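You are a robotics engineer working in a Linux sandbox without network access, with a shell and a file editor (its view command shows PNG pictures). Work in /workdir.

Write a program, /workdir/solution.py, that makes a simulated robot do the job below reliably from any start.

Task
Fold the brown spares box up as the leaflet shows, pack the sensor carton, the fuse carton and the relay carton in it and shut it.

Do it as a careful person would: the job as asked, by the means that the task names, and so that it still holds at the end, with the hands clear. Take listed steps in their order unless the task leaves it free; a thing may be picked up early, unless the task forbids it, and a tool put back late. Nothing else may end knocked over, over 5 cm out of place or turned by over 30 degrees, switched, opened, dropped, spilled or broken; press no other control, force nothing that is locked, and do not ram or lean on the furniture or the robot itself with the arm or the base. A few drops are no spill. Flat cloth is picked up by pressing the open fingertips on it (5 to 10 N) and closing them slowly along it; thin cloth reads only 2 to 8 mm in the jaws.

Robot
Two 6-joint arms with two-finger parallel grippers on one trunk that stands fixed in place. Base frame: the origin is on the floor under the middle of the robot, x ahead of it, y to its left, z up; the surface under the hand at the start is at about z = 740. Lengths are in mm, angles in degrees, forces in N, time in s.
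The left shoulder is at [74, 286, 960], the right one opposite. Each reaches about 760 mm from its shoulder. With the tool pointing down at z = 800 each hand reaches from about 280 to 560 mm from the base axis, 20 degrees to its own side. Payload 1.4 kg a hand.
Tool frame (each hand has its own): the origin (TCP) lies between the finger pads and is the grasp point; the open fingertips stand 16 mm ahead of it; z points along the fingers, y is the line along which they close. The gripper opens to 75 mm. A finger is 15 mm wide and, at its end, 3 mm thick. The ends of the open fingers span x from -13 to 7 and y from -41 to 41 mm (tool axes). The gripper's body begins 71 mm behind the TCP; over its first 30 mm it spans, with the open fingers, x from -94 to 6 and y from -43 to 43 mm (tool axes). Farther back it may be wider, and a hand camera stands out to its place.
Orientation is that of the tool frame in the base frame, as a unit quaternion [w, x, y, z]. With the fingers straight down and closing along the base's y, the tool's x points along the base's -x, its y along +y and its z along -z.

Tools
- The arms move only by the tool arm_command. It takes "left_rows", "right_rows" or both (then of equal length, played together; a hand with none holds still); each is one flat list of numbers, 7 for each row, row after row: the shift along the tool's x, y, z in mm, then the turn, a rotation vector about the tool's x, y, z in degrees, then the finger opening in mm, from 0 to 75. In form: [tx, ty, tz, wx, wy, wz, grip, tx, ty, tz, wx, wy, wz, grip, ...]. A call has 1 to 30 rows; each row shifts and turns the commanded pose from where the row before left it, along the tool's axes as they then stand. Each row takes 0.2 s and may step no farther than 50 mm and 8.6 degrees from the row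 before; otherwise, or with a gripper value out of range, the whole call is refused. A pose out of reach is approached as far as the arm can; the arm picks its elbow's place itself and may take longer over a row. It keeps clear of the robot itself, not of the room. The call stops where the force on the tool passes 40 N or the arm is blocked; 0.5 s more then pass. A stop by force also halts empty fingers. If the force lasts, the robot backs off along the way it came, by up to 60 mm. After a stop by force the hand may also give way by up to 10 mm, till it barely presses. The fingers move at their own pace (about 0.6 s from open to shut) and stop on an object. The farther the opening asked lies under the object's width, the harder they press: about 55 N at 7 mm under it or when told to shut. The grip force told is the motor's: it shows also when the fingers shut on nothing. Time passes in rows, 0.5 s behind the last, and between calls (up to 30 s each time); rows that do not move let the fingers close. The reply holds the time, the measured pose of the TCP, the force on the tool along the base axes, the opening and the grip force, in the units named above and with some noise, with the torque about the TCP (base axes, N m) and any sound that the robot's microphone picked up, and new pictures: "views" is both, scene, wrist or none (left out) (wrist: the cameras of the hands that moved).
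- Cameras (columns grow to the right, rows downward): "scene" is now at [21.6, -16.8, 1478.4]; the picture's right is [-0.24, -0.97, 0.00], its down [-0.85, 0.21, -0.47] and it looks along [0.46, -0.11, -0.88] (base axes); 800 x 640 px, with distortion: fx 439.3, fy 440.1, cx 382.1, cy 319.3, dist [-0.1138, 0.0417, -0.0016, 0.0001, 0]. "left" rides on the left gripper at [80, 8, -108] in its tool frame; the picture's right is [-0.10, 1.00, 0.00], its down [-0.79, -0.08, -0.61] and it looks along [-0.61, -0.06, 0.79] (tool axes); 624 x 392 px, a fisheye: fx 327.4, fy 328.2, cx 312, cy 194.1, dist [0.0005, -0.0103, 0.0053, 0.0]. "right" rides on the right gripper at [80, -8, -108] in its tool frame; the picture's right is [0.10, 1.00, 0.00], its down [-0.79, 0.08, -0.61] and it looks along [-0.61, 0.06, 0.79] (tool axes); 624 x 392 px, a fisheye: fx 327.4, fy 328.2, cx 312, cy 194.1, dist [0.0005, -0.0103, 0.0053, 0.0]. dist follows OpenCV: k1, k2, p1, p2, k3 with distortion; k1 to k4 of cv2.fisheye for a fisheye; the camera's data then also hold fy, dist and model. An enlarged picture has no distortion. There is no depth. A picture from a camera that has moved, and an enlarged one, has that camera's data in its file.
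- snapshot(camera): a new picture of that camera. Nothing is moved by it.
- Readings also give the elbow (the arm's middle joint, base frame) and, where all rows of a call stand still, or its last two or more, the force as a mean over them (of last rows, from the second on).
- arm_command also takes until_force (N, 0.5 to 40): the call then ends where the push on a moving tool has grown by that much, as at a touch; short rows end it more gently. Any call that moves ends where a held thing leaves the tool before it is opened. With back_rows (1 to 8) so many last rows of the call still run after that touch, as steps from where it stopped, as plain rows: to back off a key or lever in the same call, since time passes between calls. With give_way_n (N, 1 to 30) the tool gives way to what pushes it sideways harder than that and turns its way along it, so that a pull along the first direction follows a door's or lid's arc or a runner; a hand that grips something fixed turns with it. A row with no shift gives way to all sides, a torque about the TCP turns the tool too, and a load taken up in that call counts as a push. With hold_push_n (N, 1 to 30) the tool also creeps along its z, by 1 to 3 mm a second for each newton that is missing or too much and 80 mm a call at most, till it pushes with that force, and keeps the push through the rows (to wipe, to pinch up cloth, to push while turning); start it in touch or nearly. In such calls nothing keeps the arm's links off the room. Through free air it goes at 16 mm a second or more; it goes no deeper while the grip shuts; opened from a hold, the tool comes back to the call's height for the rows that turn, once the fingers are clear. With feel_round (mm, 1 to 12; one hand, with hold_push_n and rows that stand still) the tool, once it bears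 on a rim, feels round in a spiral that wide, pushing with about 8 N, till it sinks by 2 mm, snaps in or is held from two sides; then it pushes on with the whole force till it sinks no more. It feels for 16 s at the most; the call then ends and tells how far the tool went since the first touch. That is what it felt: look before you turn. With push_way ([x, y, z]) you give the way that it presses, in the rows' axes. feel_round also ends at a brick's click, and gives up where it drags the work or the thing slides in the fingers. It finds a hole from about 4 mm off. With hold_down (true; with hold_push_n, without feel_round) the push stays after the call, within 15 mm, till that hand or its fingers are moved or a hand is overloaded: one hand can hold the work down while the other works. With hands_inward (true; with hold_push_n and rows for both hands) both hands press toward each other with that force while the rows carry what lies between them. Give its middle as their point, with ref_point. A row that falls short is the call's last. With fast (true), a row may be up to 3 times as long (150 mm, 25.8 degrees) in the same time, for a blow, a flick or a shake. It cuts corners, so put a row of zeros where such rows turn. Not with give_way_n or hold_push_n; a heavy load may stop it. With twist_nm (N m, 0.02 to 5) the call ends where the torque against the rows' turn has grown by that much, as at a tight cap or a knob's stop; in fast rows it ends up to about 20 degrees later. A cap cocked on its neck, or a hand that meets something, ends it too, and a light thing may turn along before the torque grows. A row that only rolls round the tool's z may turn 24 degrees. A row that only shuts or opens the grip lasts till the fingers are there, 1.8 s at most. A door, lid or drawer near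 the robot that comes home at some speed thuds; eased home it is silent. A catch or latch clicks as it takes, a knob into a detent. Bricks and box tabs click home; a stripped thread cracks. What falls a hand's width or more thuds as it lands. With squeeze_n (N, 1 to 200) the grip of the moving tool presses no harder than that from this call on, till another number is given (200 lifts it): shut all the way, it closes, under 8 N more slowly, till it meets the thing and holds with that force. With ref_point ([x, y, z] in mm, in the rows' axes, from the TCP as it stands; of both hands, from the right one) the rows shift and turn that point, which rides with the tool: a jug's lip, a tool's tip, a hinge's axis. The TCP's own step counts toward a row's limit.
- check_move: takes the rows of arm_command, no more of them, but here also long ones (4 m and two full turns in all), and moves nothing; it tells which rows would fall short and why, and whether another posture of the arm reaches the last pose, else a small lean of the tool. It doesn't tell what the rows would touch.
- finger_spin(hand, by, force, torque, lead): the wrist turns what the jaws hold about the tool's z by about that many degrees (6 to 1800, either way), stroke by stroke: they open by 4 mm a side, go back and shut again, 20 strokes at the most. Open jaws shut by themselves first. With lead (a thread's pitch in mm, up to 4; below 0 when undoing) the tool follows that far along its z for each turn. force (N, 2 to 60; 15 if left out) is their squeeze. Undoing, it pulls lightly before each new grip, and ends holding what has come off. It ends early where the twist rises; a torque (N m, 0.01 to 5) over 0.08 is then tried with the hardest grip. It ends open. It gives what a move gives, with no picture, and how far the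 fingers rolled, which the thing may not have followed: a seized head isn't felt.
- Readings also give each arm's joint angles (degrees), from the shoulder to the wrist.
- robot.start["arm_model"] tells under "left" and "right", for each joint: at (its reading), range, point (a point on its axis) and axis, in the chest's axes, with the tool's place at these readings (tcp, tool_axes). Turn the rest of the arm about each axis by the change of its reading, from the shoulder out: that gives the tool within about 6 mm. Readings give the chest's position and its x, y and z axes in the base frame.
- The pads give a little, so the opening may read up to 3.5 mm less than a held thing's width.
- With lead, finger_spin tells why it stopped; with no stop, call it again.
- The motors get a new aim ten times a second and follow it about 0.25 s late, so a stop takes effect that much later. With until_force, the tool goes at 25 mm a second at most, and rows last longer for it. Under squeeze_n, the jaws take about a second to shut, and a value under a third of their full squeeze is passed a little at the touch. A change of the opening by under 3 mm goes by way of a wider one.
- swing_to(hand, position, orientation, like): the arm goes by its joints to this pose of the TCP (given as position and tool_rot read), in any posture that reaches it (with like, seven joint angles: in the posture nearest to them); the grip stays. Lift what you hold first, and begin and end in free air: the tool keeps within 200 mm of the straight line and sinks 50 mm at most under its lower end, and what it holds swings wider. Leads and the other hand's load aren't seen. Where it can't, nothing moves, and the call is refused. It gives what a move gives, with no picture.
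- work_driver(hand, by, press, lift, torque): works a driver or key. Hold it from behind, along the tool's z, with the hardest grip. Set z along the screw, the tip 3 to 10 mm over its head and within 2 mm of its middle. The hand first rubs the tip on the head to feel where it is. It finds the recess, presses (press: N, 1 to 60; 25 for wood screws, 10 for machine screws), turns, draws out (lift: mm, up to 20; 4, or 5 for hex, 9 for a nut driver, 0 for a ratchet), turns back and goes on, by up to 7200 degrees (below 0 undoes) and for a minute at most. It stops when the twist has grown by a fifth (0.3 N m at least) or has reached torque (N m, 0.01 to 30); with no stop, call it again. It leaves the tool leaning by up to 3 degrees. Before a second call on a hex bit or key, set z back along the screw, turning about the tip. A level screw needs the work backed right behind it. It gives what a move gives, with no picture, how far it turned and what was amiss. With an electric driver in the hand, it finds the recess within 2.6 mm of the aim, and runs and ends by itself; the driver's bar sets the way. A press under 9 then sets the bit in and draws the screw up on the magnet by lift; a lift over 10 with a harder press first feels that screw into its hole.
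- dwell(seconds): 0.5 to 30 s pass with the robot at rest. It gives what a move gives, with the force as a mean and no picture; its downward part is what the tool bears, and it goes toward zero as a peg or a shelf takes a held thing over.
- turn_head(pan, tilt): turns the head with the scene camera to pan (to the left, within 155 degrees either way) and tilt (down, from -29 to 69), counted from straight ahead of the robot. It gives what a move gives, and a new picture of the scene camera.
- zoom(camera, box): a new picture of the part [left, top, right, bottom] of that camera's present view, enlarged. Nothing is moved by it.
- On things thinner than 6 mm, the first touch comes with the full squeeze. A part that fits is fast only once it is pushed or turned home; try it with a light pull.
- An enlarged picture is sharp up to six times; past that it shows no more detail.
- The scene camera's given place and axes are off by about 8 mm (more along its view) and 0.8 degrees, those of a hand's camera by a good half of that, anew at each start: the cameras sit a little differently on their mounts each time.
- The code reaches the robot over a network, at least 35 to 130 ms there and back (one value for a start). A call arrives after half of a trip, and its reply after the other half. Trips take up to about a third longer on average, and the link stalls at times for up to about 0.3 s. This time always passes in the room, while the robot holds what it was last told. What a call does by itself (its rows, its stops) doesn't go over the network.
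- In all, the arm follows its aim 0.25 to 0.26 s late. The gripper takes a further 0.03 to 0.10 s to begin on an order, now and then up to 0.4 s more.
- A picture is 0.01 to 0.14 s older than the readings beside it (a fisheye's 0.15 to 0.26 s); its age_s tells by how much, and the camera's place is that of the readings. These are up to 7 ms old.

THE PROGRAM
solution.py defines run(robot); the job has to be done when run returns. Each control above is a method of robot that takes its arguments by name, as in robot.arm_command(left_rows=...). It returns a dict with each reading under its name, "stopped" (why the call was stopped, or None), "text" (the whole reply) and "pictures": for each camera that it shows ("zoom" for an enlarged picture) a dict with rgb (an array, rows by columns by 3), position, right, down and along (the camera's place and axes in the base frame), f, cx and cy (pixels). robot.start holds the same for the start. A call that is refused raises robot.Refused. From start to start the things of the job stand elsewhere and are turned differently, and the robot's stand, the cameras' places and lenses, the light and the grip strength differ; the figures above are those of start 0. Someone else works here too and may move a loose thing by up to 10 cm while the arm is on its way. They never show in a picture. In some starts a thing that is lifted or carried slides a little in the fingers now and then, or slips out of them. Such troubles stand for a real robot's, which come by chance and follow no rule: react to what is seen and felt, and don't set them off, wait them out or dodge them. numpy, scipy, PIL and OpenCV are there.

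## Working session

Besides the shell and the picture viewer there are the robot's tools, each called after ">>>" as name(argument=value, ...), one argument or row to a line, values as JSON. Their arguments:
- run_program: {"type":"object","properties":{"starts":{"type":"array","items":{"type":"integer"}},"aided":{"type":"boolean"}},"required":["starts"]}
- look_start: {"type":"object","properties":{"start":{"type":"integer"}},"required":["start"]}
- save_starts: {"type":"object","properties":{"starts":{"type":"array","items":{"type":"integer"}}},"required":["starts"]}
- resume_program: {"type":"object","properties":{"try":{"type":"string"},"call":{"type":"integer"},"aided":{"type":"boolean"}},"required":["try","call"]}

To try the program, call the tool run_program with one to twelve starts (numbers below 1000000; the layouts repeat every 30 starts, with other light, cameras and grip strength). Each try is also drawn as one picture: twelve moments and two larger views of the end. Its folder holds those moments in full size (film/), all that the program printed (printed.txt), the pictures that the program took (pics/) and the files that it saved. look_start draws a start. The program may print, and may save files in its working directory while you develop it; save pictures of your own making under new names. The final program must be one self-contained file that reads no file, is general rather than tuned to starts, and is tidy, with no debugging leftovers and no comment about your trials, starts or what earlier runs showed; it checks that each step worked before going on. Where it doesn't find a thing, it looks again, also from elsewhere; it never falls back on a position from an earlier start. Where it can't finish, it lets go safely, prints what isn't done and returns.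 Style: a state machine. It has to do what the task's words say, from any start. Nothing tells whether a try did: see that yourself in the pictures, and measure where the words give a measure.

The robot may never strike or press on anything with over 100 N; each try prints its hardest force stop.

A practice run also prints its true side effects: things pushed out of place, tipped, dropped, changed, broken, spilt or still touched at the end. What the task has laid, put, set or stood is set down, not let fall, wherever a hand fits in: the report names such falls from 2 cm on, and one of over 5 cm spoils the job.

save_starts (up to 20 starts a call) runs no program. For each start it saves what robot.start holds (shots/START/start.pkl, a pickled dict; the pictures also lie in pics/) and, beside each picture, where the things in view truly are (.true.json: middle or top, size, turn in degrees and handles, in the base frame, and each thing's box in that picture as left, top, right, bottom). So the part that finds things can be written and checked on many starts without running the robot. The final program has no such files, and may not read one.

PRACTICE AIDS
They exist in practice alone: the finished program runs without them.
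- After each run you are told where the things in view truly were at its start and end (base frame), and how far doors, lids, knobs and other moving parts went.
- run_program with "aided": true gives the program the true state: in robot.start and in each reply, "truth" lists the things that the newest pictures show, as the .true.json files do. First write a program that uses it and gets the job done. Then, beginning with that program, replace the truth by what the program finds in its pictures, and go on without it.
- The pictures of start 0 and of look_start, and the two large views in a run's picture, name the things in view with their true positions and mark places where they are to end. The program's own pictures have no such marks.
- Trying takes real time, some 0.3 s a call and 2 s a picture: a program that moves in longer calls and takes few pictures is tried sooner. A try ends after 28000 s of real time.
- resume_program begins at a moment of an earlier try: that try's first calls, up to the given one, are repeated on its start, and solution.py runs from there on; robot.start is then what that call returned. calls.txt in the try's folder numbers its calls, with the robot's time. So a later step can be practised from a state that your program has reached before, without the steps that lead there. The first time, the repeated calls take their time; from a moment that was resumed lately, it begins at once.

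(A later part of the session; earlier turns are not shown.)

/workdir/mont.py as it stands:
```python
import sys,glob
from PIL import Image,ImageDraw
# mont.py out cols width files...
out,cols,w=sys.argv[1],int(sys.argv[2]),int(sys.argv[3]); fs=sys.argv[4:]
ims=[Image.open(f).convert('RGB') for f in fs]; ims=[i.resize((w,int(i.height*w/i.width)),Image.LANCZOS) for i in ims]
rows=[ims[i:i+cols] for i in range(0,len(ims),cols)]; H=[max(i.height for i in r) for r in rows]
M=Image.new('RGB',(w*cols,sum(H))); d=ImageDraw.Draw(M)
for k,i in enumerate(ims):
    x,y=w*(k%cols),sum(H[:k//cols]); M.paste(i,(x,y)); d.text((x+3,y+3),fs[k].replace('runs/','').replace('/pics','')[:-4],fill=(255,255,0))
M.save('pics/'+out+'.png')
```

>>> run_program(
  starts=[44,41,40,30,32,54],
  aided=true,
)

```text
start 44: the program ran to its end; ended at 64 s after 28 calls; force stops 0; side effects: none; picture: runs/069_start44/film.png
truly, at the start (base frame, mm): brown spares box middle [446.0, -124.0, 741.0], turned -121.0 degrees; sensor carton middle [210.0, 111.0, 752.0], turned 157.0 degrees; brown spares box inside top [447.0, -125.0, 743.0], turned -121.0 degrees; fuse carton middle [212.0, -181.0, 750.0], turned -153.0 degrees; relay carton middle [322.0, -339.0, 753.0], turned -50.0 degrees; brown spares box inner wall middle [330.0, -55.0, 741.0], turned to 0.0 degrees (shut 90.0, open 0.0); brown spares box wall top middle [349.0, -66.0, 741.0], turned to -0.0 degrees (shut 90.0, open 0.0); brown spares box front wall middle [368.0, -78.0, 741.0], turned to -0.0 degrees (shut 90.0, open 0.0); brown spares box left front ear middle [429.0, 26.0, 741.0], turned to 0.0 degrees (shut 90.0, open 0.0); brown spares box right front ear middle [305.0, -180.0, 741.0],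 turned to 0.0 degrees (shut 90.0, open 0.0); brown spares box right side middle [384.0, -228.0, 741.0], turned to 0.0 degrees (shut 90.0, open 0.0); brown spares box right back ear middle [461.0, -274.0, 741.0], turned to 0.0 degrees (shut 90.0, open 0.0); brown spares box left side middle [508.0, -21.0, 741.0], turned to 0.0 degrees (shut 90.0, open 0.0); brown spares box back wall middle [524.0, -171.0, 741.0], turned to -0.0 degrees (shut 90.0, open 0.0); brown spares box right lid wing middle [542.0, -311.0, 741.0], turned to 0.0 degrees (shut 90.0, open 0.0); brown spares box left back ear middle [585.0, -67.0, 741.0], turned to 0.0 degrees (shut 90.0, open 0.0)
truly, at the end (base frame, mm): brown spares box middle [446.0, -124.0, 741.0], turned -121.0 degrees; sensor carton middle [210.0, 111.0, 752.0], turned 157.0 degrees; brown spares box inside top [447.0, -125.0, 743.0], turned -121.0 degrees; fuse carton middle [212.0, -181.0, 750.0], turned -153.0 degrees; relay carton middle [322.0, -339.0, 753.0], turned -50.0 degrees; brown spares box inner wall middle [330.0, -55.0, 741.0], turned to 0.0 degrees (shut 90.0, open 0.0); brown spares box left front ear middle [429.0, 26.0, 741.0], turned to 0.0 degrees (shut 90.0, open 0.0); brown spares box wall top middle [349.0, -66.0, 741.0], turned to -0.0 degrees (shut 90.0, open 0.0); brown spares box right front ear middle [305.0, -180.0, 741.0], turned to 0.0 degrees (shut 90.0, open 0.0); brown spares box right side middle [384.0, -228.0, 741.0], turned to 0.0 degrees (shut 90.0, open 0.0); brown spares box front wall middle [368.0, -78.0, 741.0], turned to -0.0 degrees (shut 90.0, open 0.0); brown spares box right back ear middle [461.0, -274.0, 741.0], turned to 0.0 degrees (shut 90.0, open 0.0); brown spares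 box left side middle [508.0, -21.0, 741.0], turned to 0.0 degrees (shut 90.0, open 0.0); brown spares box right lid wing middle [542.0, -311.0, 741.0], turned to 0.0 degrees (shut 90.0, open 0.0); brown spares box back wall middle [524.0, -171.0, 741.0], turned to -0.0 degrees (shut 90.0, open 0.0); brown spares box left back ear middle [585.0, -67.0, 741.0], turned to 0.0 degrees (shut 90.0, open 0.0)
truly, parts that move: brown spares box inner wall turns from 90 (shut) to 0 (open) degrees: 0 at the start, 0 to 0 on the way, 0 at the end; brown spares box wall top turns from 90 (shut) to 0 (open) degrees: -0 at the start, -0 to -0 on the way, -0 at the end; brown spares box front wall turns from 90 (shut) to 0 (open) degrees: -0 at the start, -0 to -0 on the way, -0 at the end; brown spares box left front ear turns from 90 (shut) to 0 (open) degrees: 0 at the start, 0 to 0 on the way, 0 at the end; brown spares box right front ear turns from 90 (shut) to 0 (open) degrees: 0 at the start, 0 to 0 on the way, 0 at the end; brown spares box right side turns from 90 (shut) to 0 (open) degrees: 0 at the start, 0 to 0 on the way, 0 at the end; brown spares box right back ear turns from 90 (shut) to 0 (open) degrees: 0 at the start, 0 to 0 on the way, 0 at the end; brown spares box left side turns from 90 (shut) to 0 (open) degrees: 0 at the start, 0 to 0 on the way, 0 at the end
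Trouble while making room for the work: out of reach
Trouble while making room for the work: out of reach
Trouble while making room for the work: out of reach
Trouble while making room for the work: out of reach
Trouble while making room for the work: out of reach
Trouble while making room for the work: out of reach
Trouble while making room for the work: out of reach
Not done: making room for the work; laying the blank in front of the robot; measuring the hands against the blank; creasing the sides; raising the sides; folding the ears in; creasing the front wall; raising the front wall and rolling it over the ears; locking the tabs; creasing the back wall; folding the lid's wings; folding the lid's flap; raising the back wall and the lid; packing the cartons; shutting the lid
CLEAR t64 {'clear': 7, '(trouble, <State.CLEAR: making room for the work>)': 7}

start 41: the program ran to its end; ended at 145 s after 52 calls; force stops 0; side effects: none; picture: runs/069_start41/film.png
truly, at the start (base frame, mm): brown spares box middle [390.0, 86.0, 741.0], turned -112.0 degrees; sensor carton middle [274.0, 386.0, 752.0], turned 165.0 degrees; brown spares box inside top [392.0, 86.0, 743.0], turned -112.0 degrees; fuse carton middle [317.0, -132.0, 750.0], turned -161.0 degrees; relay carton middle [444.0, -100.0, 753.0], turned -93.0 degrees; brown spares box right side middle [345.0, -25.0, 741.0], turned to 0.0 degrees (shut 90.0, open 0.0); brown spares box right back ear middle [428.0, -59.0, 741.0], turned to 0.0 degrees (shut 90.0, open 0.0); brown spares box right front ear middle [260.0, 10.0, 741.0], turned to 0.0 degrees (shut 90.0, open 0.0); brown spares box inner wall middle [265.0, 138.0, 741.0], turned to -0.0 degrees (shut 90.0, open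 0.0); brown spares box wall top middle [286.0, 129.0, 741.0], turned to -0.0 degrees (shut 90.0, open 0.0); brown spares box front wall middle [306.0, 121.0, 741.0], turned to -0.0 degrees (shut 90.0, open 0.0); brown spares box right lid wing middle [514.0, -84.0, 741.0], turned to 0.0 degrees (shut 90.0, open 0.0); brown spares box left front ear middle [351.0, 233.0, 741.0], turned to -0.0 degrees (shut 90.0, open 0.0); brown spares box back wall middle [474.0, 52.0, 741.0], turned to -0.0 degrees (shut 90.0, open 0.0); brown spares box left side middle [436.0, 198.0, 741.0], turned to 0.0 degrees (shut 90.0, open 0.0); brown spares box lid middle [554.0, 20.0, 741.0], turned to 0.0 degrees (shut 90.0, open 0.0)
truly, at the end (base frame, mm): brown spares box middle [406.0, -3.0, 742.0], turned -95.0 degrees; sensor carton middle [356.0, 329.0, 752.0], turned 90.0 degrees; brown spares box inside top [407.0, -3.0, 743.0], turned -95.0 degrees; fuse carton middle [357.0, -386.0, 750.0], turned 90.0 degrees; relay carton middle [476.0, -390.0, 753.0], turned -90.0 degrees; brown spares box right side middle [395.0, -122.0, 747.0], turned to 16.0 degrees (shut 90.0, open 0.0); brown spares box left side middle [416.0, 117.0, 745.0], turned to 10.1 degrees (shut 90.0, open 0.0); brown spares box left front ear middle [324.0, 125.0, 745.0], turned to 0.1 degrees (shut 90.0, open 0.0); brown spares box right front ear middle [304.0, -114.0, 747.0], turned to 0.3 degrees (shut 90.0, open 0.0); brown spares box right back ear middle [485.0, -129.0, 747.0], turned to 1.3 degrees (shut 90.0, open 0.0); brown spares box left back ear middle [505.0, 109.0, 745.0], turned to 1.0 degrees (shut 90.0, open 0.0); brown spares box right lid wing middle [574.0, -129.0, 742.0], turned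 to 1.4 degrees (shut 90.0, open 0.0); brown spares box front wall middle [315.0, 5.0, 742.0], turned to 0.8 degrees (shut 90.0, open 0.0); brown spares box wall top middle [293.0, 7.0, 742.0], turned to 0.0 degrees (shut 90.0, open 0.0); brown spares box left lid wing middle [593.0, 93.0, 742.0], turned to 1.5 degrees (shut 90.0, open 0.0); brown spares box back wall middle [496.0, -11.0, 742.0], turned to -0.1 degrees (shut 90.0, open 0.0)
truly, parts that move: brown spares box right side turns from 90 (shut) to 0 (open) degrees: 0 at the start, -0.1 to 37.5 on the way, 16 at the end; brown spares box right back ear turns from 90 (shut) to 0 (open) degrees: 0 at the start, 0 to 1.6 on the way, 1.3 at the end; brown spares box right front ear turns from 90 (shut) to 0 (open) degrees: 0 at the start, 0 to 0.3 on the way, 0.3 at the end; brown spares box inner wall turns from 90 (shut) to 0 (open) degrees: -0 at the start, -0 to -0 on the way, -0 at the end; brown spares box wall top turns from 90 (shut) to 0 (open) degrees: -0 at the start, -0 to -0 on the way, 0 at the end; brown spares box front wall turns from 90 (shut) to 0 (open) degrees: -0 at the start, -0 to 0.8 on the way, 0.8 at the end; brown spares box right lid wing turns from 90 (shut) to 0 (open) degrees: 0 at the start, 0 to 4.6 on the way, 1.4 at the end; brown spares box left front ear turns from 90 (shut) to 0 (open) degrees: -0 at the start, -0 to 0.1 on the way, 0.1 at the end
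Not done: raising the sides; folding the ears in; creasing the front wall; raising the front wall and rolling it over the ears; locking the tabs; creasing the back wall; folding the lid's wings; folding the lid's flap; raising the back wall and the lid; packing the cartons; shutting the lid
RAISE_SIDES t145 {'clear': 3, 'slide': 2}

start 40: the program ran to its end; ended at 261 s after 99 calls; force stops 0; side effects: none; picture: runs/069_start40/film.png
truly, at the start (base frame, mm): brown spares box middle [468.0, -1.0, 741.0], turned 99.0 degrees; sensor carton middle [363.0, 292.0, 752.0], turned -50.0 degrees; brown spares box inside top [467.0, -1.0, 743.0], turned 99.0 degrees; fuse carton middle [691.0, -123.0, 750.0], turned 164.0 degrees; relay carton middle [591.0, -241.0, 753.0], turned 159.0 degrees; brown spares box right back ear middle [360.0, 103.0, 741.0], turned to 0.0 degrees (shut 90.0, open 0.0); brown spares box right lid wing middle [274.0, 79.0, 741.0], turned to 0.0 degrees (shut 90.0, open 0.0); brown spares box right side middle [449.0, 118.0, 741.0], turned to 0.0 degrees (shut 90.0, open 0.0); brown spares box back wall middle [379.0, -16.0, 741.0], turned to -0.0 degrees (shut 90.0, open 0.0); brown spares box lid middle [294.0, -30.0, 741.0], turned to -0.0 degrees (shut 90.0, open 0.0); brown spares box lid flap middle [214.0, -43.0, 741.0], turned to -0.0 degrees (shut 90.0, open 0.0); brown spares box right front ear middle [539.0, 132.0, 741.0], turned to 0.0 degrees (shut 90.0, open 0.0); brown spares box left lid wing middle [310.0, -140.0, 741.0], turned to 0.0 degrees (shut 90.0, open 0.0); brown spares box front wall middle [558.0, 13.0, 741.0], turned to -0.0 degrees (shut 90.0, open 0.0); brown spares box left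 back ear middle [399.0, -135.0, 741.0], turned to 0.0 degrees (shut 90.0, open 0.0); brown spares box wall top middle [580.0, 17.0, 741.0], turned to 0.0 degrees (shut 90.0, open 0.0)
truly, at the end (base frame, mm): brown spares box middle [407.0, -4.0, 742.0], turned -99.0 degrees; sensor carton middle [350.0, 333.0, 752.0], turned -90.0 degrees; brown spares box inside top [409.0, -4.0, 743.0], turned -99.0 degrees; fuse carton middle [458.0, -351.0, 750.0], turned 90.0 degrees; relay carton middle [355.0, -349.0, 753.0], turned 91.0 degrees; brown spares box left front ear middle [335.0, 129.0, 745.0], turned to 0.1 degrees (shut 90.0, open 0.0); brown spares box right side middle [388.0, -122.0, 747.0], turned to 16.8 degrees (shut 90.0, open 0.0); brown spares box left side middle [426.0, 115.0, 745.0], turned to 9.8 degrees (shut 90.0, open 0.0); brown spares box right back ear middle [477.0, -136.0, 747.0], turned to 1.3 degrees (shut 90.0, open 0.0); brown spares box right front ear middle [298.0, -108.0, 747.0], turned to 0.1 degrees (shut 90.0, open 0.0); brown spares box left back ear middle [515.0, 100.0, 745.0], turned to 1.1 degrees (shut 90.0, open 0.0); brown spares box right lid wing middle [566.0, -142.0, 742.0], turned to 1.4 degrees (shut 90.0, open 0.0); brown spares box front wall middle [317.0, 10.0, 742.0], turned to 0.8 degrees (shut 90.0, open 0.0); brown spares box wall top middle [295.0, 14.0, 742.0], turned to -0.0 degrees (shut 90.0, open 0.0); brown spares box inner wall middle [274.0, 17.0, 742.0], turned to -0.0 degrees (shut 90.0, open 0.0); brown spares box back wall middle [497.0, -18.0, 742.0], turned to -0.0 degrees (shut 90.0, open 0.0)
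truly, parts that move: brown spares box right back ear turns from 90 (shut) to 0 (open) degrees: 0 at the start, 0 to 1.5 on the way, 1.3 at the end; brown spares box right lid wing turns from 90 (shut) to 0 (open) degrees: 0 at the start, 0 to 4.9 on the way, 1.4 at the end; brown spares box right side turns from 90 (shut) to 0 (open) degrees: 0 at the start, 0 to 38.6 on the way, 16.8 at the end; brown spares box back wall turns from 90 (shut) to 0 (open) degrees: -0 at the start, -0.2 to 10.7 on the way, -0 at the end; brown spares box lid turns from 90 (shut) to 0 (open) degrees: -0 at the start, -0.2 to 4.5 on the way, 0 at the end; brown spares box lid flap turns from 90 (shut) to 0 (open) degrees: -0 at the start, -0 to 0.8 on the way, 0.8 at the end; brown spares box right front ear turns from 90 (shut) to 0 (open) degrees: 0 at the start, 0 to 0.1 on the way, 0.1 at the end; brown spares box left lid wing turns from 90 (shut) to 0 (open) degrees: 0 at the start, 0 to 4.1 on the way, 1.5 at the end
Trouble while making room for the work: the fuse carton is not under the hand
Not done: raising the sides; folding the ears in; creasing the front wall; raising the front wall and rolling it over the ears; locking the tabs; creasing the back wall; folding the lid's wings; folding the lid's flap; raising the back wall and the lid; packing the cartons; shutting the lid
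RAISE_SIDES t261 {'clear': 5, 'slide': 10}

start 30: the program ran to its end; ended at 183 s after 76 calls; force stops 1, the hardest at 40 N; side effects: none; picture: runs/069_start30/film.png
truly, at the start (base frame, mm): brown spares box middle [517.0, -167.0, 741.0], turned -150.0 degrees; sensor carton middle [324.0, 136.0, 752.0], turned -100.0 degrees; brown spares box inside top [518.0, -168.0, 743.0], turned -150.0 degrees; fuse carton middle [266.0, -312.0, 750.0], turned 147.0 degrees; relay carton middle [273.0, -119.0, 753.0], turned -177.0 degrees; brown spares box right side middle [413.0, -227.0, 741.0], turned to 0.0 degrees (shut 90.0, open 0.0); brown spares box right front ear middle [367.0, -147.0, 741.0], turned to 0.0 degrees (shut 90.0, open 0.0); brown spares box inner wall middle [450.0, -50.0, 741.0], turned to 0.0 degrees (shut 90.0, open 0.0); brown spares box wall top middle [461.0, -69.0, 741.0], turned to -0.0 degrees (shut 90.0, open 0.0); brown spares box right back ear middle [458.0, -305.0, 741.0], turned to 0.0 degrees (shut 90.0, open 0.0); brown spares box front wall middle [472.0, -88.0, 741.0], turned to -0.0 degrees (shut 90.0, open 0.0); brown spares box right lid wing middle [510.0, -377.0, 741.0], turned to 0.0 degrees (shut 90.0, open 0.0); brown spares box back wall middle [562.0, -246.0, 741.0], turned to -0.0 degrees (shut 90.0, open 0.0); brown spares box left front ear middle [576.0, -27.0, 741.0], turned to 0.0 degrees (shut 90.0, open 0.0); brown spares box lid middle [605.0, -320.0, 741.0], turned to 0.0 degrees (shut 90.0, open 0.0); brown spares box left side middle [622.0, -107.0, 741.0], turned to 0.0 degrees (shut 90.0, open 0.0)
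truly, at the end (base frame, mm): brown spares box middle [390.0, 2.0, 741.0], turned -98.0 degrees; sensor carton middle [343.0, 332.0, 752.0], turned -90.0 degrees; brown spares box inside top [391.0, 1.0, 743.0], turned -98.0 degrees; fuse carton middle [339.0, -344.0, 750.0], turned 88.0 degrees; relay carton middle [344.0, -433.0, 753.0], turned 90.0 degrees; brown spares box left front ear middle [315.0, 133.0, 745.0], turned to 0.2 degrees (shut 90.0, open 0.0); brown spares box right side middle [373.0, -117.0, 747.0], turned to 16.3 degrees (shut 90.0, open 0.0); brown spares box left side middle [406.0, 121.0, 745.0], turned to 9.6 degrees (shut 90.0, open 0.0); brown spares box right back ear middle [463.0, -129.0, 747.0], turned to 1.3 degrees (shut 90.0, open 0.0); brown spares box right front ear middle [283.0, -104.0, 747.0], turned to 0.2 degrees (shut 90.0, open 0.0); brown spares box left back ear middle [495.0, 108.0, 745.0], turned to 1.2 degrees (shut 90.0, open 0.0); brown spares box right lid wing middle [552.0, -133.0, 742.0], turned to 1.4 degrees (shut 90.0, open 0.0); brown spares box front wall middle [300.0, 14.0, 742.0], turned to 0.8 degrees (shut 90.0, open 0.0); brown spares box wall top middle [278.0, 17.0, 742.0], turned to 0.3 degrees (shut 90.0, open 0.0); brown spares box inner wall middle [256.0, 20.0, 743.0], turned to 0.0 degrees (shut 90.0, open 0.0); brown spares box back wall middle [480.0, -11.0, 742.0], turned to 0.0 degrees (shut 90.0, open 0.0)
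truly, parts that move: brown spares box right side turns from 90 (shut) to 0 (open) degrees: 0 at the start, -0.1 to 37.8 on the way, 16.3 at the end; brown spares box right front ear turns from 90 (shut) to 0 (open) degrees: 0 at the start, 0 to 0.2 on the way, 0.2 at the end; brown spares box inner wall turns from 90 (shut) to 0 (open) degrees: 0 at the start, 0 to 0.3 on the way, 0 at the end; brown spares box wall top turns from 90 (shut) to 0 (open) degrees: -0 at the start, -0.2 to 0.3 on the way, 0.3 at the end; brown spares box right back ear turns from 90 (shut) to 0 (open) degrees: 0 at the start, 0 to 1.7 on the way, 1.3 at the end; brown spares box front wall turns from 90 (shut) to 0 (open) degrees: -0 at the start, -0 to 0.8 on the way, 0.8 at the end; brown spares box right lid wing turns from 90 (shut) to 0 (open) degrees: 0 at the start, 0 to 4.7 on the way, 1.4 at the end; brown spares box back wall turns from 90 (shut) to 0 (open) degrees: -0 at the start, -0.1 to 10.4 on the way, 0 at the end
Trouble while laying the blank in front of the robot: out of reach
Trouble while laying the blank in front of the robot: stopped in row 12 (right hand): the force on the tool passed its limit at 40 N (the readings are from after the stop); the commanded pose is now the measured one
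Not done: raising the sides; folding the ears in; creasing the front wall; raising the front wall and rolling it over the ears; locking the tabs; creasing the back wall; folding the lid's wings; folding the lid's flap; raising the back wall and the lid; packing the cartons; shutting the lid
RAISE_SIDES t183 {'clear': 3, 'slide': 5, '(trouble, <State.PLACE: laying the blank in front of the robot>)': 2}

start 32: the program ran to its end; ended at 179 s after 72 calls; force stops 1, the hardest at 40 N; side effects: none; picture: runs/069_start32/film.png
truly, at the start (base frame, mm): brown spares box middle [403.0, -2.0, 741.0], turned 2.0 degrees; sensor carton middle [341.0, 378.0, 752.0], turned -14.0 degrees; brown spares box inside top [403.0, 0.0, 743.0], turned 2.0 degrees; fuse carton middle [317.0, -222.0, 750.0], turned 34.0 degrees; relay carton middle [570.0, -187.0, 753.0], turned -65.0 degrees; brown spares box inner wall middle [407.0, -137.0, 741.0], turned to 0.0 degrees (shut 90.0, open 0.0); brown spares box wall top middle [407.0, -115.0, 741.0], turned to -0.0 degrees (shut 90.0, open 0.0); brown spares box front wall middle [406.0, -93.0, 741.0], turned to -0.0 degrees (shut 90.0, open 0.0); brown spares box left front ear middle [286.0, -97.0, 741.0], turned to 0.0 degrees (shut 90.0, open 0.0); brown spares box left back ear middle [280.0, 84.0, 741.0], turned to 0.0 degrees (shut 90.0, open 0.0); brown spares box left lid wing middle [287.0, 173.0, 741.0], turned to 0.0 degrees (shut 90.0, open 0.0); brown spares box back wall middle [400.0, 89.0, 741.0], turned to -0.0 degrees (shut 90.0, open 0.0); brown spares box lid middle [398.0, 174.0, 741.0], turned to 0.0 degrees (shut 90.0, open 0.0); brown spares box left side middle [283.0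, -6.0, 741.0], turned to 0.0 degrees (shut 90.0, open 0.0); brown spares box right front ear middle [526.0, -90.0, 741.0], turned to 0.0 degrees (shut 90.0, open 0.0); brown spares box lid flap middle [395.0, 255.0, 741.0], turned to 0.0 degrees (shut 90.0, open 0.0)
truly, at the end (base frame, mm): brown spares box middle [390.0, -4.0, 741.0], turned -82.0 degrees; sensor carton middle [341.0, 378.0, 752.0], turned -14.0 degrees; brown spares box inside top [392.0, -4.0, 743.0], turned -82.0 degrees; fuse carton middle [341.0, -349.0, 750.0], turned 89.0 degrees; relay carton middle [444.0, -348.0, 753.0], turned -90.0 degrees; brown spares box right front ear middle [315.0, -135.0, 747.0], turned to 0.1 degrees (shut 90.0, open 0.0); brown spares box right side middle [406.0, -123.0, 747.0], turned to 17.0 degrees (shut 90.0, open 0.0); brown spares box left side middle [374.0, 115.0, 745.0], turned to 9.4 degrees (shut 90.0, open 0.0); brown spares box left back ear middle [463.0, 127.0, 745.0], turned to 0.9 degrees (shut 90.0, open 0.0); brown spares box left front ear middle [283.0, 102.0, 745.0], turned to 0.3 degrees (shut 90.0, open 0.0); brown spares box right back ear middle [495.0, -110.0, 747.0], turned to 1.3 degrees (shut 90.0, open 0.0); brown spares box left lid wing middle [553.0, 130.0, 742.0], turned to 1.5 degrees (shut 90.0, open 0.0); brown spares box front wall middle [300.0, -17.0, 742.0], turned to 0.7 degrees (shut 90.0, open 0.0); brown spares box wall top middle [278.0, -20.0, 742.0], turned to 0.2 degrees (shut 90.0, open 0.0); brown spares box inner wall middle [256.0, -22.0, 742.0], turned to 0.1 degrees (shut 90.0, open 0.0); brown spares box back wall middle [480.0, 8.0, 741.0], turned to 0.0 degrees (shut 90.0, open 0.0)
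truly, parts that move: brown spares box inner wall turns from 90 (shut) to 0 (open) degrees: 0 at the start, 0 to 0.1 on the way, 0.1 at the end; brown spares box wall top turns from 90 (shut) to 0 (open) degrees: -0 at the start, -0 to 0.2 on the way, 0.2 at the end; brown spares box front wall turns from 90 (shut) to 0 (open) degrees: -0 at the start, -0.2 to 0.8 on the way, 0.7 at the end; brown spares box left front ear turns from 90 (shut) to 0 (open) degrees: 0 at the start, 0 to 0.3 on the way, 0.3 at the end; brown spares box left back ear turns from 90 (shut) to 0 (open) degrees: 0 at the start, 0 to 0.9 on the way, 0.9 at the end; brown spares box left lid wing turns from 90 (shut) to 0 (open) degrees: 0 at the start, 0 to 3.6 on the way, 1.5 at the end; brown spares box back wall turns from 90 (shut) to 0 (open) degrees: -0 at the start, -0.1 to 10.8 on the way, 0 at the end; brown spares box lid turns from 90 (shut) to 0 (open) degrees: 0 at the start, -0.1 to 4.5 on the way, -0 at the end
Trouble while laying the blank in front of the robot: out of reach
Trouble while laying the blank in front of the robot: stopped in row 16 (right hand): the force on the tool passed its limit at 40 N (the readings are from after the stop); the commanded pose is now the measured one
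Not done: raising the sides; folding the ears in; creasing the front wall; raising the front wall and rolling it over the ears; locking the tabs; creasing the back wall; folding the lid's wings; folding the lid's flap; raising the back wall and the lid; packing the cartons; shutting the lid
RAISE_SIDES t179 {'clear': 2, 'slide': 8, '(trouble, <State.PLACE: laying the blank in front of the robot>)': 2}

start 54: the program ran to its end; ended at 158 s after 55 calls; force stops 1, the hardest at 40 N; side effects: none; picture: runs/069_start54/film.png
truly, at the start (base frame, mm): brown spares box middle [450.0, 46.0, 741.0], turned -85.0 degrees; sensor carton middle [472.0, 306.0, 752.0], turned -164.0 degrees; brown spares box inside top [452.0, 46.0, 743.0], turned -85.0 degrees; fuse carton middle [414.0, -258.0, 750.0], turned -25.0 degrees; relay carton middle [582.0, -165.0, 753.0], turned -21.0 degrees; brown spares box left front ear middle [348.0, 158.0, 741.0], turned to 0.0 degrees (shut 90.0, open 0.0); brown spares box inner wall middle [316.0, 35.0, 741.0], turned to 0.0 degrees (shut 90.0, open 0.0); brown spares box wall top middle [337.0, 36.0, 741.0], turned to -0.0 degrees (shut 90.0, open 0.0); brown spares box front wall middle [360.0, 38.0, 741.0], turned to -0.0 degrees (shut 90.0, open 0.0); brown spares box left side middle [440.0, 167.0, 741.0], turned to 0.0 degrees (shut 90.0, open 0.0); brown spares box right front ear middle [369.0, -82.0, 741.0], turned to 0.0 degrees (shut 90.0, open 0.0); brown spares box right side middle [461.0, -74.0, 741.0], turned to 0.0 degrees (shut 90.0, open 0.0); brown spares box left back ear middle [529.0, 174.0, 741.0], turned to 0.0 degrees (shut 90.0, open 0.0); brown spares box back wall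 middle [541.0, 54.0, 741.0], turned to -0.0 degrees (shut 90.0, open 0.0); brown spares box right back ear middle [550.0, -66.0, 741.0], turned to 0.0 degrees (shut 90.0, open 0.0); brown spares box left lid wing middle [619.0, 173.0, 741.0], turned to 0.0 degrees (shut 90.0, open 0.0)
truly, at the end (base frame, mm): brown spares box middle [450.0, 46.0, 741.0], turned -85.0 degrees; sensor carton middle [353.0, 323.0, 752.0], turned -89.0 degrees; brown spares box inside top [452.0, 46.0, 743.0], turned -85.0 degrees; fuse carton middle [353.0, -351.0, 750.0], turned -88.0 degrees; relay carton middle [562.0, -165.0, 761.0], turned 164.0 degrees; brown spares box right back ear middle [550.0, -66.0, 741.0], turned to 0.0 degrees (shut 90.0, open 0.0); brown spares box right lid wing middle [638.0, -49.0, 741.0], turned to 0.0 degrees (shut 90.0, open 0.0); brown spares box right side middle [461.0, -74.0, 741.0], turned to 0.0 degrees (shut 90.0, open 0.0); brown spares box right front ear middle [369.0, -82.0, 741.0], turned to 0.0 degrees (shut 90.0, open 0.0); brown spares box back wall middle [541.0, 54.0, 741.0], turned to -0.0 degrees (shut 90.0, open 0.0); brown spares box lid middle [626.0, 62.0, 741.0], turned to 0.0 degrees (shut 90.0, open 0.0); brown spares box lid flap middle [707.0, 69.0, 741.0], turned to 0.0 degrees (shut 90.0, open 0.0); brown spares box front wall middle [360.0, 38.0, 741.0], turned to -0.0 degrees (shut 90.0, open 0.0); brown spares box wall top middle [337.0, 36.0, 741.0], turned to -0.0 degrees (shut 90.0, open 0.0); brown spares box left front ear middle [348.0, 158.0, 741.0], turned to 0.0 degrees (shut 90.0, open 0.0); brown spares box inner wall middle [316.0, 35.0, 741.0], turned to 0.0 degrees (shut 90.0, open 0.0)
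truly, parts that move: brown spares box left front ear turns from 90 (shut) to 0 (open) degrees: 0 at the start, 0 to 0 on the way, 0 at the end; brown spares box inner wall turns from 90 (shut) to 0 (open) degrees: 0 at the start, 0 to 0 on the way, 0 at the end; brown spares box wall top turns from 90 (shut) to 0 (open) degrees: -0 at the start, -0 to -0 on the way, -0 at the end; brown spares box front wall turns from 90 (shut) to 0 (open) degrees: -0 at the start, -0 to -0 on the way, -0 at the end; brown spares box left side turns from 90 (shut) to 0 (open) degrees: 0 at the start, 0 to 0 on the way, 0 at the end; brown spares box right front ear turns from 90 (shut) to 0 (open) degrees: 0 at the start, 0 to 0 on the way, 0 at the end; brown spares box right side turns from 90 (shut) to 0 (open) degrees: 0 at the start, 0 to 0 on the way, 0 at the end; brown spares box left back ear turns from 90 (shut) to 0 (open) degrees: 0 at the start, 0 to 0 on the way, 0 at the end
Trouble while making room for the work: the fingers missed the relay carton
Trouble while making room for the work: the fingers missed the relay carton
Trouble while making room for the work: the fingers missed the relay carton
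Trouble while making room for the work: stopped in row 8 (right hand): the force on the tool passed its limit at 40 N (the readings are from after the stop); the commanded pose is now the measured one
Trouble while making room for the work: the fingers missed the relay carton
Trouble while making room for the work: the fingers missed the relay carton
Trouble while making room for the work: the fingers missed the relay carton
Not done: making room for the work; laying the blank in front of the robot; measuring the hands against the blank; creasing the sides; raising the sides; folding the ears in; creasing the front wall; raising the front wall and rolling it over the ears; locking the tabs; creasing the back wall; folding the lid's wings; folding the lid's flap; raising the back wall and the lid; packing the cartons; shutting the lid
CLEAR t158 {'clear': 9, '(trouble, <State.CLEAR: making room for the work>)': 7}
```

```bash
cd /workdir; head -12 runs/069_start44/log.txt | cut -c1-420; echo; for s in 30 32 40; do echo "# $s"; grep -h "look\|!\|cal " runs/069_start$s/log.txt | cut -c1-330 | tr -s ' '; done; echo; sed -n '/clear 2/,/clear 5/p' runs/069_start54/log.txt | cut -c1-200
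```

```text
== SURVEY survey 0 t0 ck0
  .1 arm_ t4 r[346 242 201] e[1 2 1] F[0 3 2] g75/0 l[-345 238 199] e[ 0 -2 -1] F[ 3 -3 -4] g75/0 s[210, 111, 752, 67, 0] f[212, -181, 750, -63, 0] r[322, -339, 753, 40, 0] box[ 446 -124  -31] tilt0
  .2 turn t5  
 cal 1 (array([-0.3, -0.9, -0.4,  0.8,  1.3,  1. ]), array([ 3.6, -0. , -5.5])) (array([-0.5, -0.4, -0.1,  2.1,  1.7,  0.3]), array([ 8.4,  0. , -4.8]))
== CLEAR clear 0 t5 ck2
  .3 arm_ t10 l[ -86 -327 94] e[-9 -4 32] F[-1 0 2] g75/0 !left hand out of reach, approached as far as the arm can: row 11 (row 11: the arm would meet the robot's body; short by 10.0 mm and 3.0 degrees) 
!! TROUBLE <run_path>.Trouble: out of reach
  .4 arm_ t11 r[296 -59 222] e[2 0 2] F[-3 3 2] g75/0 l[ -97 -329 128] e[ 1 -1 -4] F[ 2 0 -2] g75/0 
== CLEAR ('trouble', <State.CLEAR: 'making room for the work'>) 0 t11 ck2
  .5 arm_ t14 r[298 -59 199] e[ 0 2 -1] F[0 1 3] g75/0 l[-290 -420 195] e[ 4 -3 -5] F[ 0 1 -3] g75/0 
  .6 snap t14  
== CLEAR clear 1 t14 ck4

# 30
 cal 1 (array([-0.7, -1.2, -0.7, -0.8, -0.5, 0.2]), array([ 2.3, 0.2, -6.6])) (array([-0.5, -0.4, -0.5, 0.6, -0.2, -0.7]), array([ 9.7, -0.2, -5. ]))
 .34 arm_ t84 r[ 75 -139 5] e[ 3 27 2] F[ 5 5 12] g0/42 l[ 50 -293 1] e[-30 32 -2] F[-5 3 8] g0/39 !left hand out of reach, approached as far as the arm can: row 20 (row 20: the arm would meet the robot's body; short by 5.0 mm and 0.0 degrees) box[417 -27 -20] tilt0
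!! TROUBLE <run_path>.Trouble: out of reach
 look False -0.51 [ 526. -168. -60.] [ 115. -144. -41.]
 look True 0.97 [418. -26. -19.] [ 8. -2. -0.]
 look True 0.97 [410. -14. -14.] [ 8. -3. 0.]
 look True 0.97 [408. -10. -13.] [ 7. -3. 0.]
 .51 arm_ t119 r[78 -9 7] e[ -2 -27 4] F[ 0 1 -1] g0/0 l[-92 -53 2] e[-12 -53 -1] F[0 1 4] g0/42 !stopped in row 12 (right hand): the force on the tool passed its limit at 40 N (the readings are from after the stop); the commanded pose is now the measured one 
!! TROUBLE <run_path>.Trouble: stopped in row 12 (right hand): the force on the tool passed its limit at 40 N (the readings are from after the stop); the commanded pose is now the measured one
 look True 0.97 [408. -10. -13.] [ 7. -2. 0.]
 look True 0.97 [397. 2. -7.] [ 7. -3. 0.]
 look True 0.97 [397. 2. -7.] [ 7. -3. 0.]
 cal 2 (array([-0.1, -0.7, -0.3, -1. , -0.9, 0.6]), array([ 4. , 2. , -4.2])) (array([ 0.9, -0.5, -0.4, 0.4, -0.7, 0.6]), array([ 8. , -2. , -4.9]))
 look True 0.97 [403. 2. -8.] [13. 0. 0.]
 look True 0.97 [403. 2. -8.] [13. 0. 0.]
# 32
 cal 1 (array([-0.5, -1.1, -0.8, -1.4, -0.9, 1.8]), array([ 4.4, 4. , -7.3])) (array([ 0.4, -0.8, -0.6, -0.3, 1.8, -2.1]), array([ 7.6, -4. , -6.5]))
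 .18 arm_ t52 r[ -73 -106 3] e[30 -9 0] F[ 8 -2 6] g0/44 l[-40 47 3] e[-20 6 0] F[-9 5 12] g0/44 !right hand out of reach, approached as far as the arm can: row 12 (row 12: the arm would meet the robot's body; short by 7.0 mm and 1.0 degrees) box[360 -42 72] tilt0
!! TROUBLE <run_path>.Trouble: out of reach
 look True 0.97 [376. -42. 70.] [15. -1. 0.]
 .22 arm_ t62 r[ -2 -34 4] e[-51 -24 1] F[0 0 0] g0/0 l[-28 124 5] e[20 6 2] F[ 2 0 -2] g0/45 !stopped in row 16 (right hand): the force on the tool passed its limit at 40 N (the readings are from after the stop); the commanded pose is now the measured one 
!! TROUBLE <run_path>.Trouble: stopped in row 16 (right hand): the force on the tool passed its limit at 40 N (the readings are from after the stop); the commanded pose is now the measured one
 look True 0.97 [376. -42. 70.] [14. -0. 0.]
 look True 0.97 [378. -42. 62.] [15. -0. 0.]
 look True 0.97 [384. -36. 42.] [14. -2. 0.]
 look True 0.97 [387. -24. 30.] [15. -0. 0.]
 look True 0.97 [396. -12. 18.] [15. -0. 0.]
 look True 0.97 [401. -6. 11.] [15. -0. 0.]
 look True 0.97 [403. -3. 8.] [15. 0. 0.]
 look True 0.97 [403. -3. 8.] [15. 0. 0.]
 cal 2 (array([-0.8, -0.6, -0.6, -1.4, -0.4, 1.4]), array([ 3.6, 3.5, -5.6])) (array([ 0.4, -0.5, -0.4, -0.3, 1.5, -2.2]), array([ 8.4, -3.5, -3.4]))
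 look True 0.97 [406. -4. 7.] [16. -1. 0.]
 look True 0.97 [407. -5. 8.] [17. -1. 0.]
# 40
 cal 1 (array([-0.1, -0.4, -0.2, 1.5, 1.8, -0.2]), array([-2.8, -4. , -6.5])) (array([-0.8, -0.1, -0. , 2.7, -1.9, 3.3]), array([14.8, 4. , -4. ]))
!! TROUBLE <run_path>.Trouble: the fuse carton is not under the hand
 look True 0.97 [ 464. 32. -144.] [-2. -6. -1.]
 look True 0.97 [ 458. 49. -125.] [-2. -6. -1.]
 look True 0.97 [ 447. 58. -103.] [-2. -6. -1.]
 look True 0.97 [438. 62. -86.] [-2. -5. -1.]
 look True 0.97 [432. 62. -73.] [-2. -5. -1.]
 look True 0.97 [425. 56. -62.] [-2. -5. -1.]
 look True 0.97 [410. 28. -32.] [-2. -5. -0.]
 look True 0.97 [408. 7. -17.] [-4. -5. -1.]
 look True 0.97 [404. 3. -11.] [-4. -5. -1.]
 look True 0.97 [402. 2. -9.] [-4. -5. -1.]
 look True 0.97 [402. 2. -9.] [-4. -4. -1.]
 cal 2 (array([-0.9, -0.3, 0. , 1.3, 0.3, -1.1]), array([-1.5, -1.6, -3.2])) (array([-0.1, -0.2, 0.1, 3.2, -2.2, 4.2]), array([13.5, 1.6, -3.7]))
 look True 0.97 [405. -6. -10.] [-3. -4. -1.]
 look True 0.97 [404. -8. -10.] [-3. -4. -1.]

== CLEAR clear 2 t44 ck14
  .17 arm_ t49 r[221 115 64] e[-2 1 2] F[ 3 -9 0] g75/0 
  .18 arm_ t53 r[215 114 10] e[ 4 -2 13] F[ 2 -8 7] g37/3 r[582, -166, 761, -26, 90]
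!! TROUBLE <run_path>.Trouble: the fingers missed the relay carton
  .19 arm_ t55 r[219 128 128] e[-1 17 18] F[ 1 -3 1] g56/0 l[-313 -184 223] e[-2 1 3] F[1 3 3] g72/0 
== CLEAR ('trouble', <State.CLEAR: 'making room for the work'>) 0 t55 ck14
  .20 arm_ t59 r[ 377 -237 200] e[ 1 -1 0] F[0 3 1] g74/0 l[-314 -184 200] e[-2 1 0] F[2 1 3] g72/0 
  .21 snap t59  
== CLEAR clear 3 t59 ck19
  .22 arm_ t65 r[223 121 64] e[-3 -1 2] F[ 1 -10 0] g74/0 
  .23 arm_ t67 r[189 115 65] e[-4 0 3] F[ 1 -7 -1] g74/0 
  .24 arm_ t70 r[210 113 10] e[ 4 -2 13] F[ 1 -4 8] g36/2 r[576, -166, 761, -13, 90]
!! TROUBLE <run_path>.Trouble: the fingers missed the relay carton
  .25 arm_ t73 r[216 112 106] e[ 0 0 -4] F[ 0 3 -2] g56/0 l[-313 -186 217] e[-2 -1 -3] F[0 2 2] g72/0 
== CLEAR ('trouble', <State.CLEAR: 'making room for the work'>) 1 t73 ck19
  .26 arm_ t77 r[ 376 -238 202] e[ 0 -2 2] F[0 3 1] g75/0 l[-315 -183 200] e[-3 2 0] F[ 1 -1 2] g72/0 
  .27 snap t77  
== CLEAR clear 4 t77 ck25
  .28 arm_ t82 r[226 116 54] e[-1 -4 -8] F[-2 10 0] g75/0 
  .29 arm_ t84 r[193 107 59] e[-4 -2 -3] F[ 1 -8 0] g75/0 
  .30 arm_ t88 r[212 100 9] e[ 5 -2 12] F[ 0 -3 6] g36/3 r[568, -168, 761, 82, 90]
!! TROUBLE <run_path>.Trouble: the fingers missed the relay carton
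  .31 arm_ t90 r[220 106 107] e[ 6 5 -3] F[ 1 -2 -1] g56/0 l[-315 -187 220] e[-3 -2 0] F[-1 4 2] g72/0 
== CLEAR ('trouble', <State.CLEAR: 'making room for the work'>) 2 t90 ck25
  .32 arm_ t94 r[ 375 -238 201] e[-1 -2 1] F[1 4 1] g74/0 l[-316 -183 200] e[-4 1 0] F[1 0 2] g72/0 
  .33 snap t94  
== CLEAR clear 5 t94 ck31
```

```bash
cd /workdir && sed -n '/slide 2/,/slide 6/p' runs/069_start32/log.txt | cut -c1-200; sed -n '/clear 2/,/slide 0/p' runs/069_start40/log.txt | grep -v snap| cut -c1-130; ls runs/069_start54/pics/*png | head -12 | xargs -n1 basename | tr '\n' ' '; python mont.py a 3 620 runs/069_start54/pics/002_scene.png runs/069_start41/pics/002_scene.png runs/069_start44/pics/002_scene.png runs/069_start54/pics/017_right.png runs/069_start54/pics/022_right.png runs/069_start40/pics/017_right.png
```

```text
== PLACE slide 2 t67 ck23
  .26 arm_ t72 r[ 47 -11 4] e[-1 -1 1] F[ 0 -1 13] g0/43 l[-56 119 2] e[-8 1 -1] F[2 0 9] g0/44 
  .27 arm_ t74 r[ 41 -15 5] e[17 5 2] F[ 7 -1 7] g0/43 l[ -2 140 3] e[-38 0 0] F[-12 -1 8] g0/44 box[365 -41  63] tilt0
  .28 arm_ t76 r[ 35 -24 63] e[ 2 -3 0] F[ 0 -1 -2] g0/43 l[ 28 135 73] e[ 1 -4 10] F[ 0 0 -3] g0/44 box[363 -42  62] tilt0
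  .29 arm_ t79 r[ 64 -222 111] e[ 3 -2 1] F[-5 0 0] g0/43 l[-123 297 114] e[-2 3 4] F[-1 -2 -1] g0/44 
  .30 zoom t79  
 look True 0.97 [378. -42.  62.] [15. -0.  0.]
== PLACE slide 3 t79 ck28
  .31 arm_ t83 r[67 14 5] e[-2 -2 2] F[ 0 -1 12] g0/43 l[-76 101 3] e[-8 2 0] F[-1 1 8] g0/44 
  .32 arm_ t87 r[56 5 5] e[18 7 2] F[ 3 -5 8] g0/44 l[ 22 153 4] e[-42 -2 1] F[-13 0 10] g0/44 box[371 -34  44] tilt0
  .33 arm_ t89 r[50 -5 60] e[ 5 0 -3] F[-1 -1 -2] g0/44 l[ 61 154 69] e[5 0 6] F[ 0 0 -2] g0/45 box[370 -35  42] tilt0
  .34 arm_ t91 r[ 79 -150 109] e[ 0 -3 -1] F[-4 -2 0] g0/43 l[-119 224 116] e[-4 0 6] F[ 4 2 -1] g0/44 
  .35 zoom t91  
 look True 0.97 [384. -36.  42.] [14. -2.  0.]
== PLACE slide 4 t91 ck33
  .36 arm_ t95 r[73 21 5] e[-1 -1 2] F[ 1 0 15] g0/43 l[-81 76 3] e[-6 -4 0] F[-1 1 8] g0/44 
  .37 arm_ t98 r[61 18 6] e[16 17 3] F[6 3 7] g0/43 l[-45 135 3] e[-35 -15 0] F[-11 -4 10] g0/44 box[376 -22  32] tilt0
  .38 arm_ t100 r[57 6 62] e[ 4 4 -1] F[ 0 0 -2] g0/43 l[-14 145 72] e[3 0 9] F[-1 1 -3] g0/44 box[372 -23  30] tilt0
  .39 arm_ t102 r[ 125 -125 106] e[ 0 -4 -4] F[-1 -1 -2] g0/43 l[-187 166 118] e[-3 3 8] F[ 4 3 -1] g0/44 
  .40 zoom t102  
 look True 0.97 [387. -24.  30.] [15. -0.  0.]
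== PLACE slide 5 t102 ck38
  .41 arm_ t105 r[77 19 5] e[-1 0 2] F[ 0 0 13] g0/43 l[-83 57 3] e[-6 -4 0] F[0 2 9] g0/44 
  .42 arm_ t108 r[64 16 5] e[ 9 18 2] F[4 6 7] g0/43 l[-74 100 3] e[-29 -22 0] F[-8 -8 9] g0/44 box[383 -10  20] tilt0
  .43 arm_ t110 r[65 8 64] e[2 7 1] F[ 0 -1 -1] g0/44 l[-46 118 70] e[5 3 7] F[ 0 0 -2] g0/44 box[381 -12  18] tilt0
  .44 arm_ t112 r[161 -99 110] e[3 0 0] F[-2 -2 -2] g0/44 l[-207 112 118] e[-2 2 8] F[ 2 4 -1] g0/44 
  .45 zoom t112  
 look True 0.97 [396. -12.  18.] [15. -0.  0.]
== PLACE slide 6 t112 ck43
== CLEAR clear 2 t43 ck14
  .17 arm_ t50 r[-155 -203 83] e[ 2 -3 21] F[-1 0 2] g75/0 
!! TROUBLE <run_path>.Trouble: the fuse carton is not under the hand
  .18 arm_ t52 r[-152 -182 108] e[ 1 -5 -2] F[ 1 -9 0] g75/0 l[383 172 223] e[2 1 3] F[ 0 -2 1] g75/0 
== CLEAR ('trouble', <State.CLEAR: 'making room for the work'>) 0 t52 ck14
  .19 arm_ t57 r[-303 274 202] e[-1 1 2] F[ 1 -4 2] g75/0 l[383 170 201] e[ 2 -1 1] F[ 0 -1 3] g75/0 
== CLEAR clear 3 t57 ck18
  .21 arm_ t63 r[-156 -195 51] e[ 1 5 -11] F[ 2 -12 -1] g75/0 
  .22 arm_ t66 r[-133 -213 23] e[ 6 -4 3] F[ 0 -2 9] g0/39 f[697, -121, 750, 74, 0]
  .23 arm_ t70 r[-198 -99 81] e[ 2 -5 1] F[ 0 1 -2] g0/39 f[595, -198, 750, 74, 0]
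  .24 arm_ t74 r[-302 273 202] e[-1 0 2] F[ 0 -4 2] g75/0 l[383 170 200] e[2 0 0] F[0 0 1] g75/0 
== CLEAR clear 4 t74 ck23
  .26 arm_ t80 r[-215 -95 63] e[1 0 1] F[-1 8 0] g75/0 
  .27 arm_ t84 r[-198 -97 2] e[1 3 5] F[-1 5 4] g39/52 f[596, -198, 750, 74, 0]
  .28 arm_ t85 r[-197 -102 40] e[ 2 -2 0] F[-1 6 0] g39/52 f[600, -196, 788, 74, 1]
  .29 arm_ t91 r[-340 57 0] e[-1 1 2] F[0 0 2] g39/51 f[458, -351, 751, 0, 1]
  .30 arm_ t93 r[-341 50 92] e[-2 -5 2] F[ 0 0 -2] g50/0 f[458, -351, 750, 0, 0]
  .31 arm_ t96 r[-302 273 202] e[0 0 2] F[ 0 -4 3] g75/0 l[383 171 199] e[ 2 0 -1] F[0 0 1] g75/0 
== PLACE slide 0 t96 ck32
000_left.png 000_right.png 000_scene.png 002_scene.png 003_right.png 012_scene.png 013_left.png 022_scene.png 023_right.png 029_scene.png 030_right.png 032_right.png Traceback (most recent call last):
  File "/workdir/mont.py", line 5, in <module>
    ims=[Image.open(f).convert('RGB') for f in fs]; ims=[i.resize((w,int(i.height*w/i.width)),Image.LANCZOS) for i in ims]
         ~~~~~~~~~~^^^
    fp = builtins.open(filename, "rb")
FileNotFoundError: [Errno 2] No such file or directory: 'runs/069_start54/pics/017_right.png'
```

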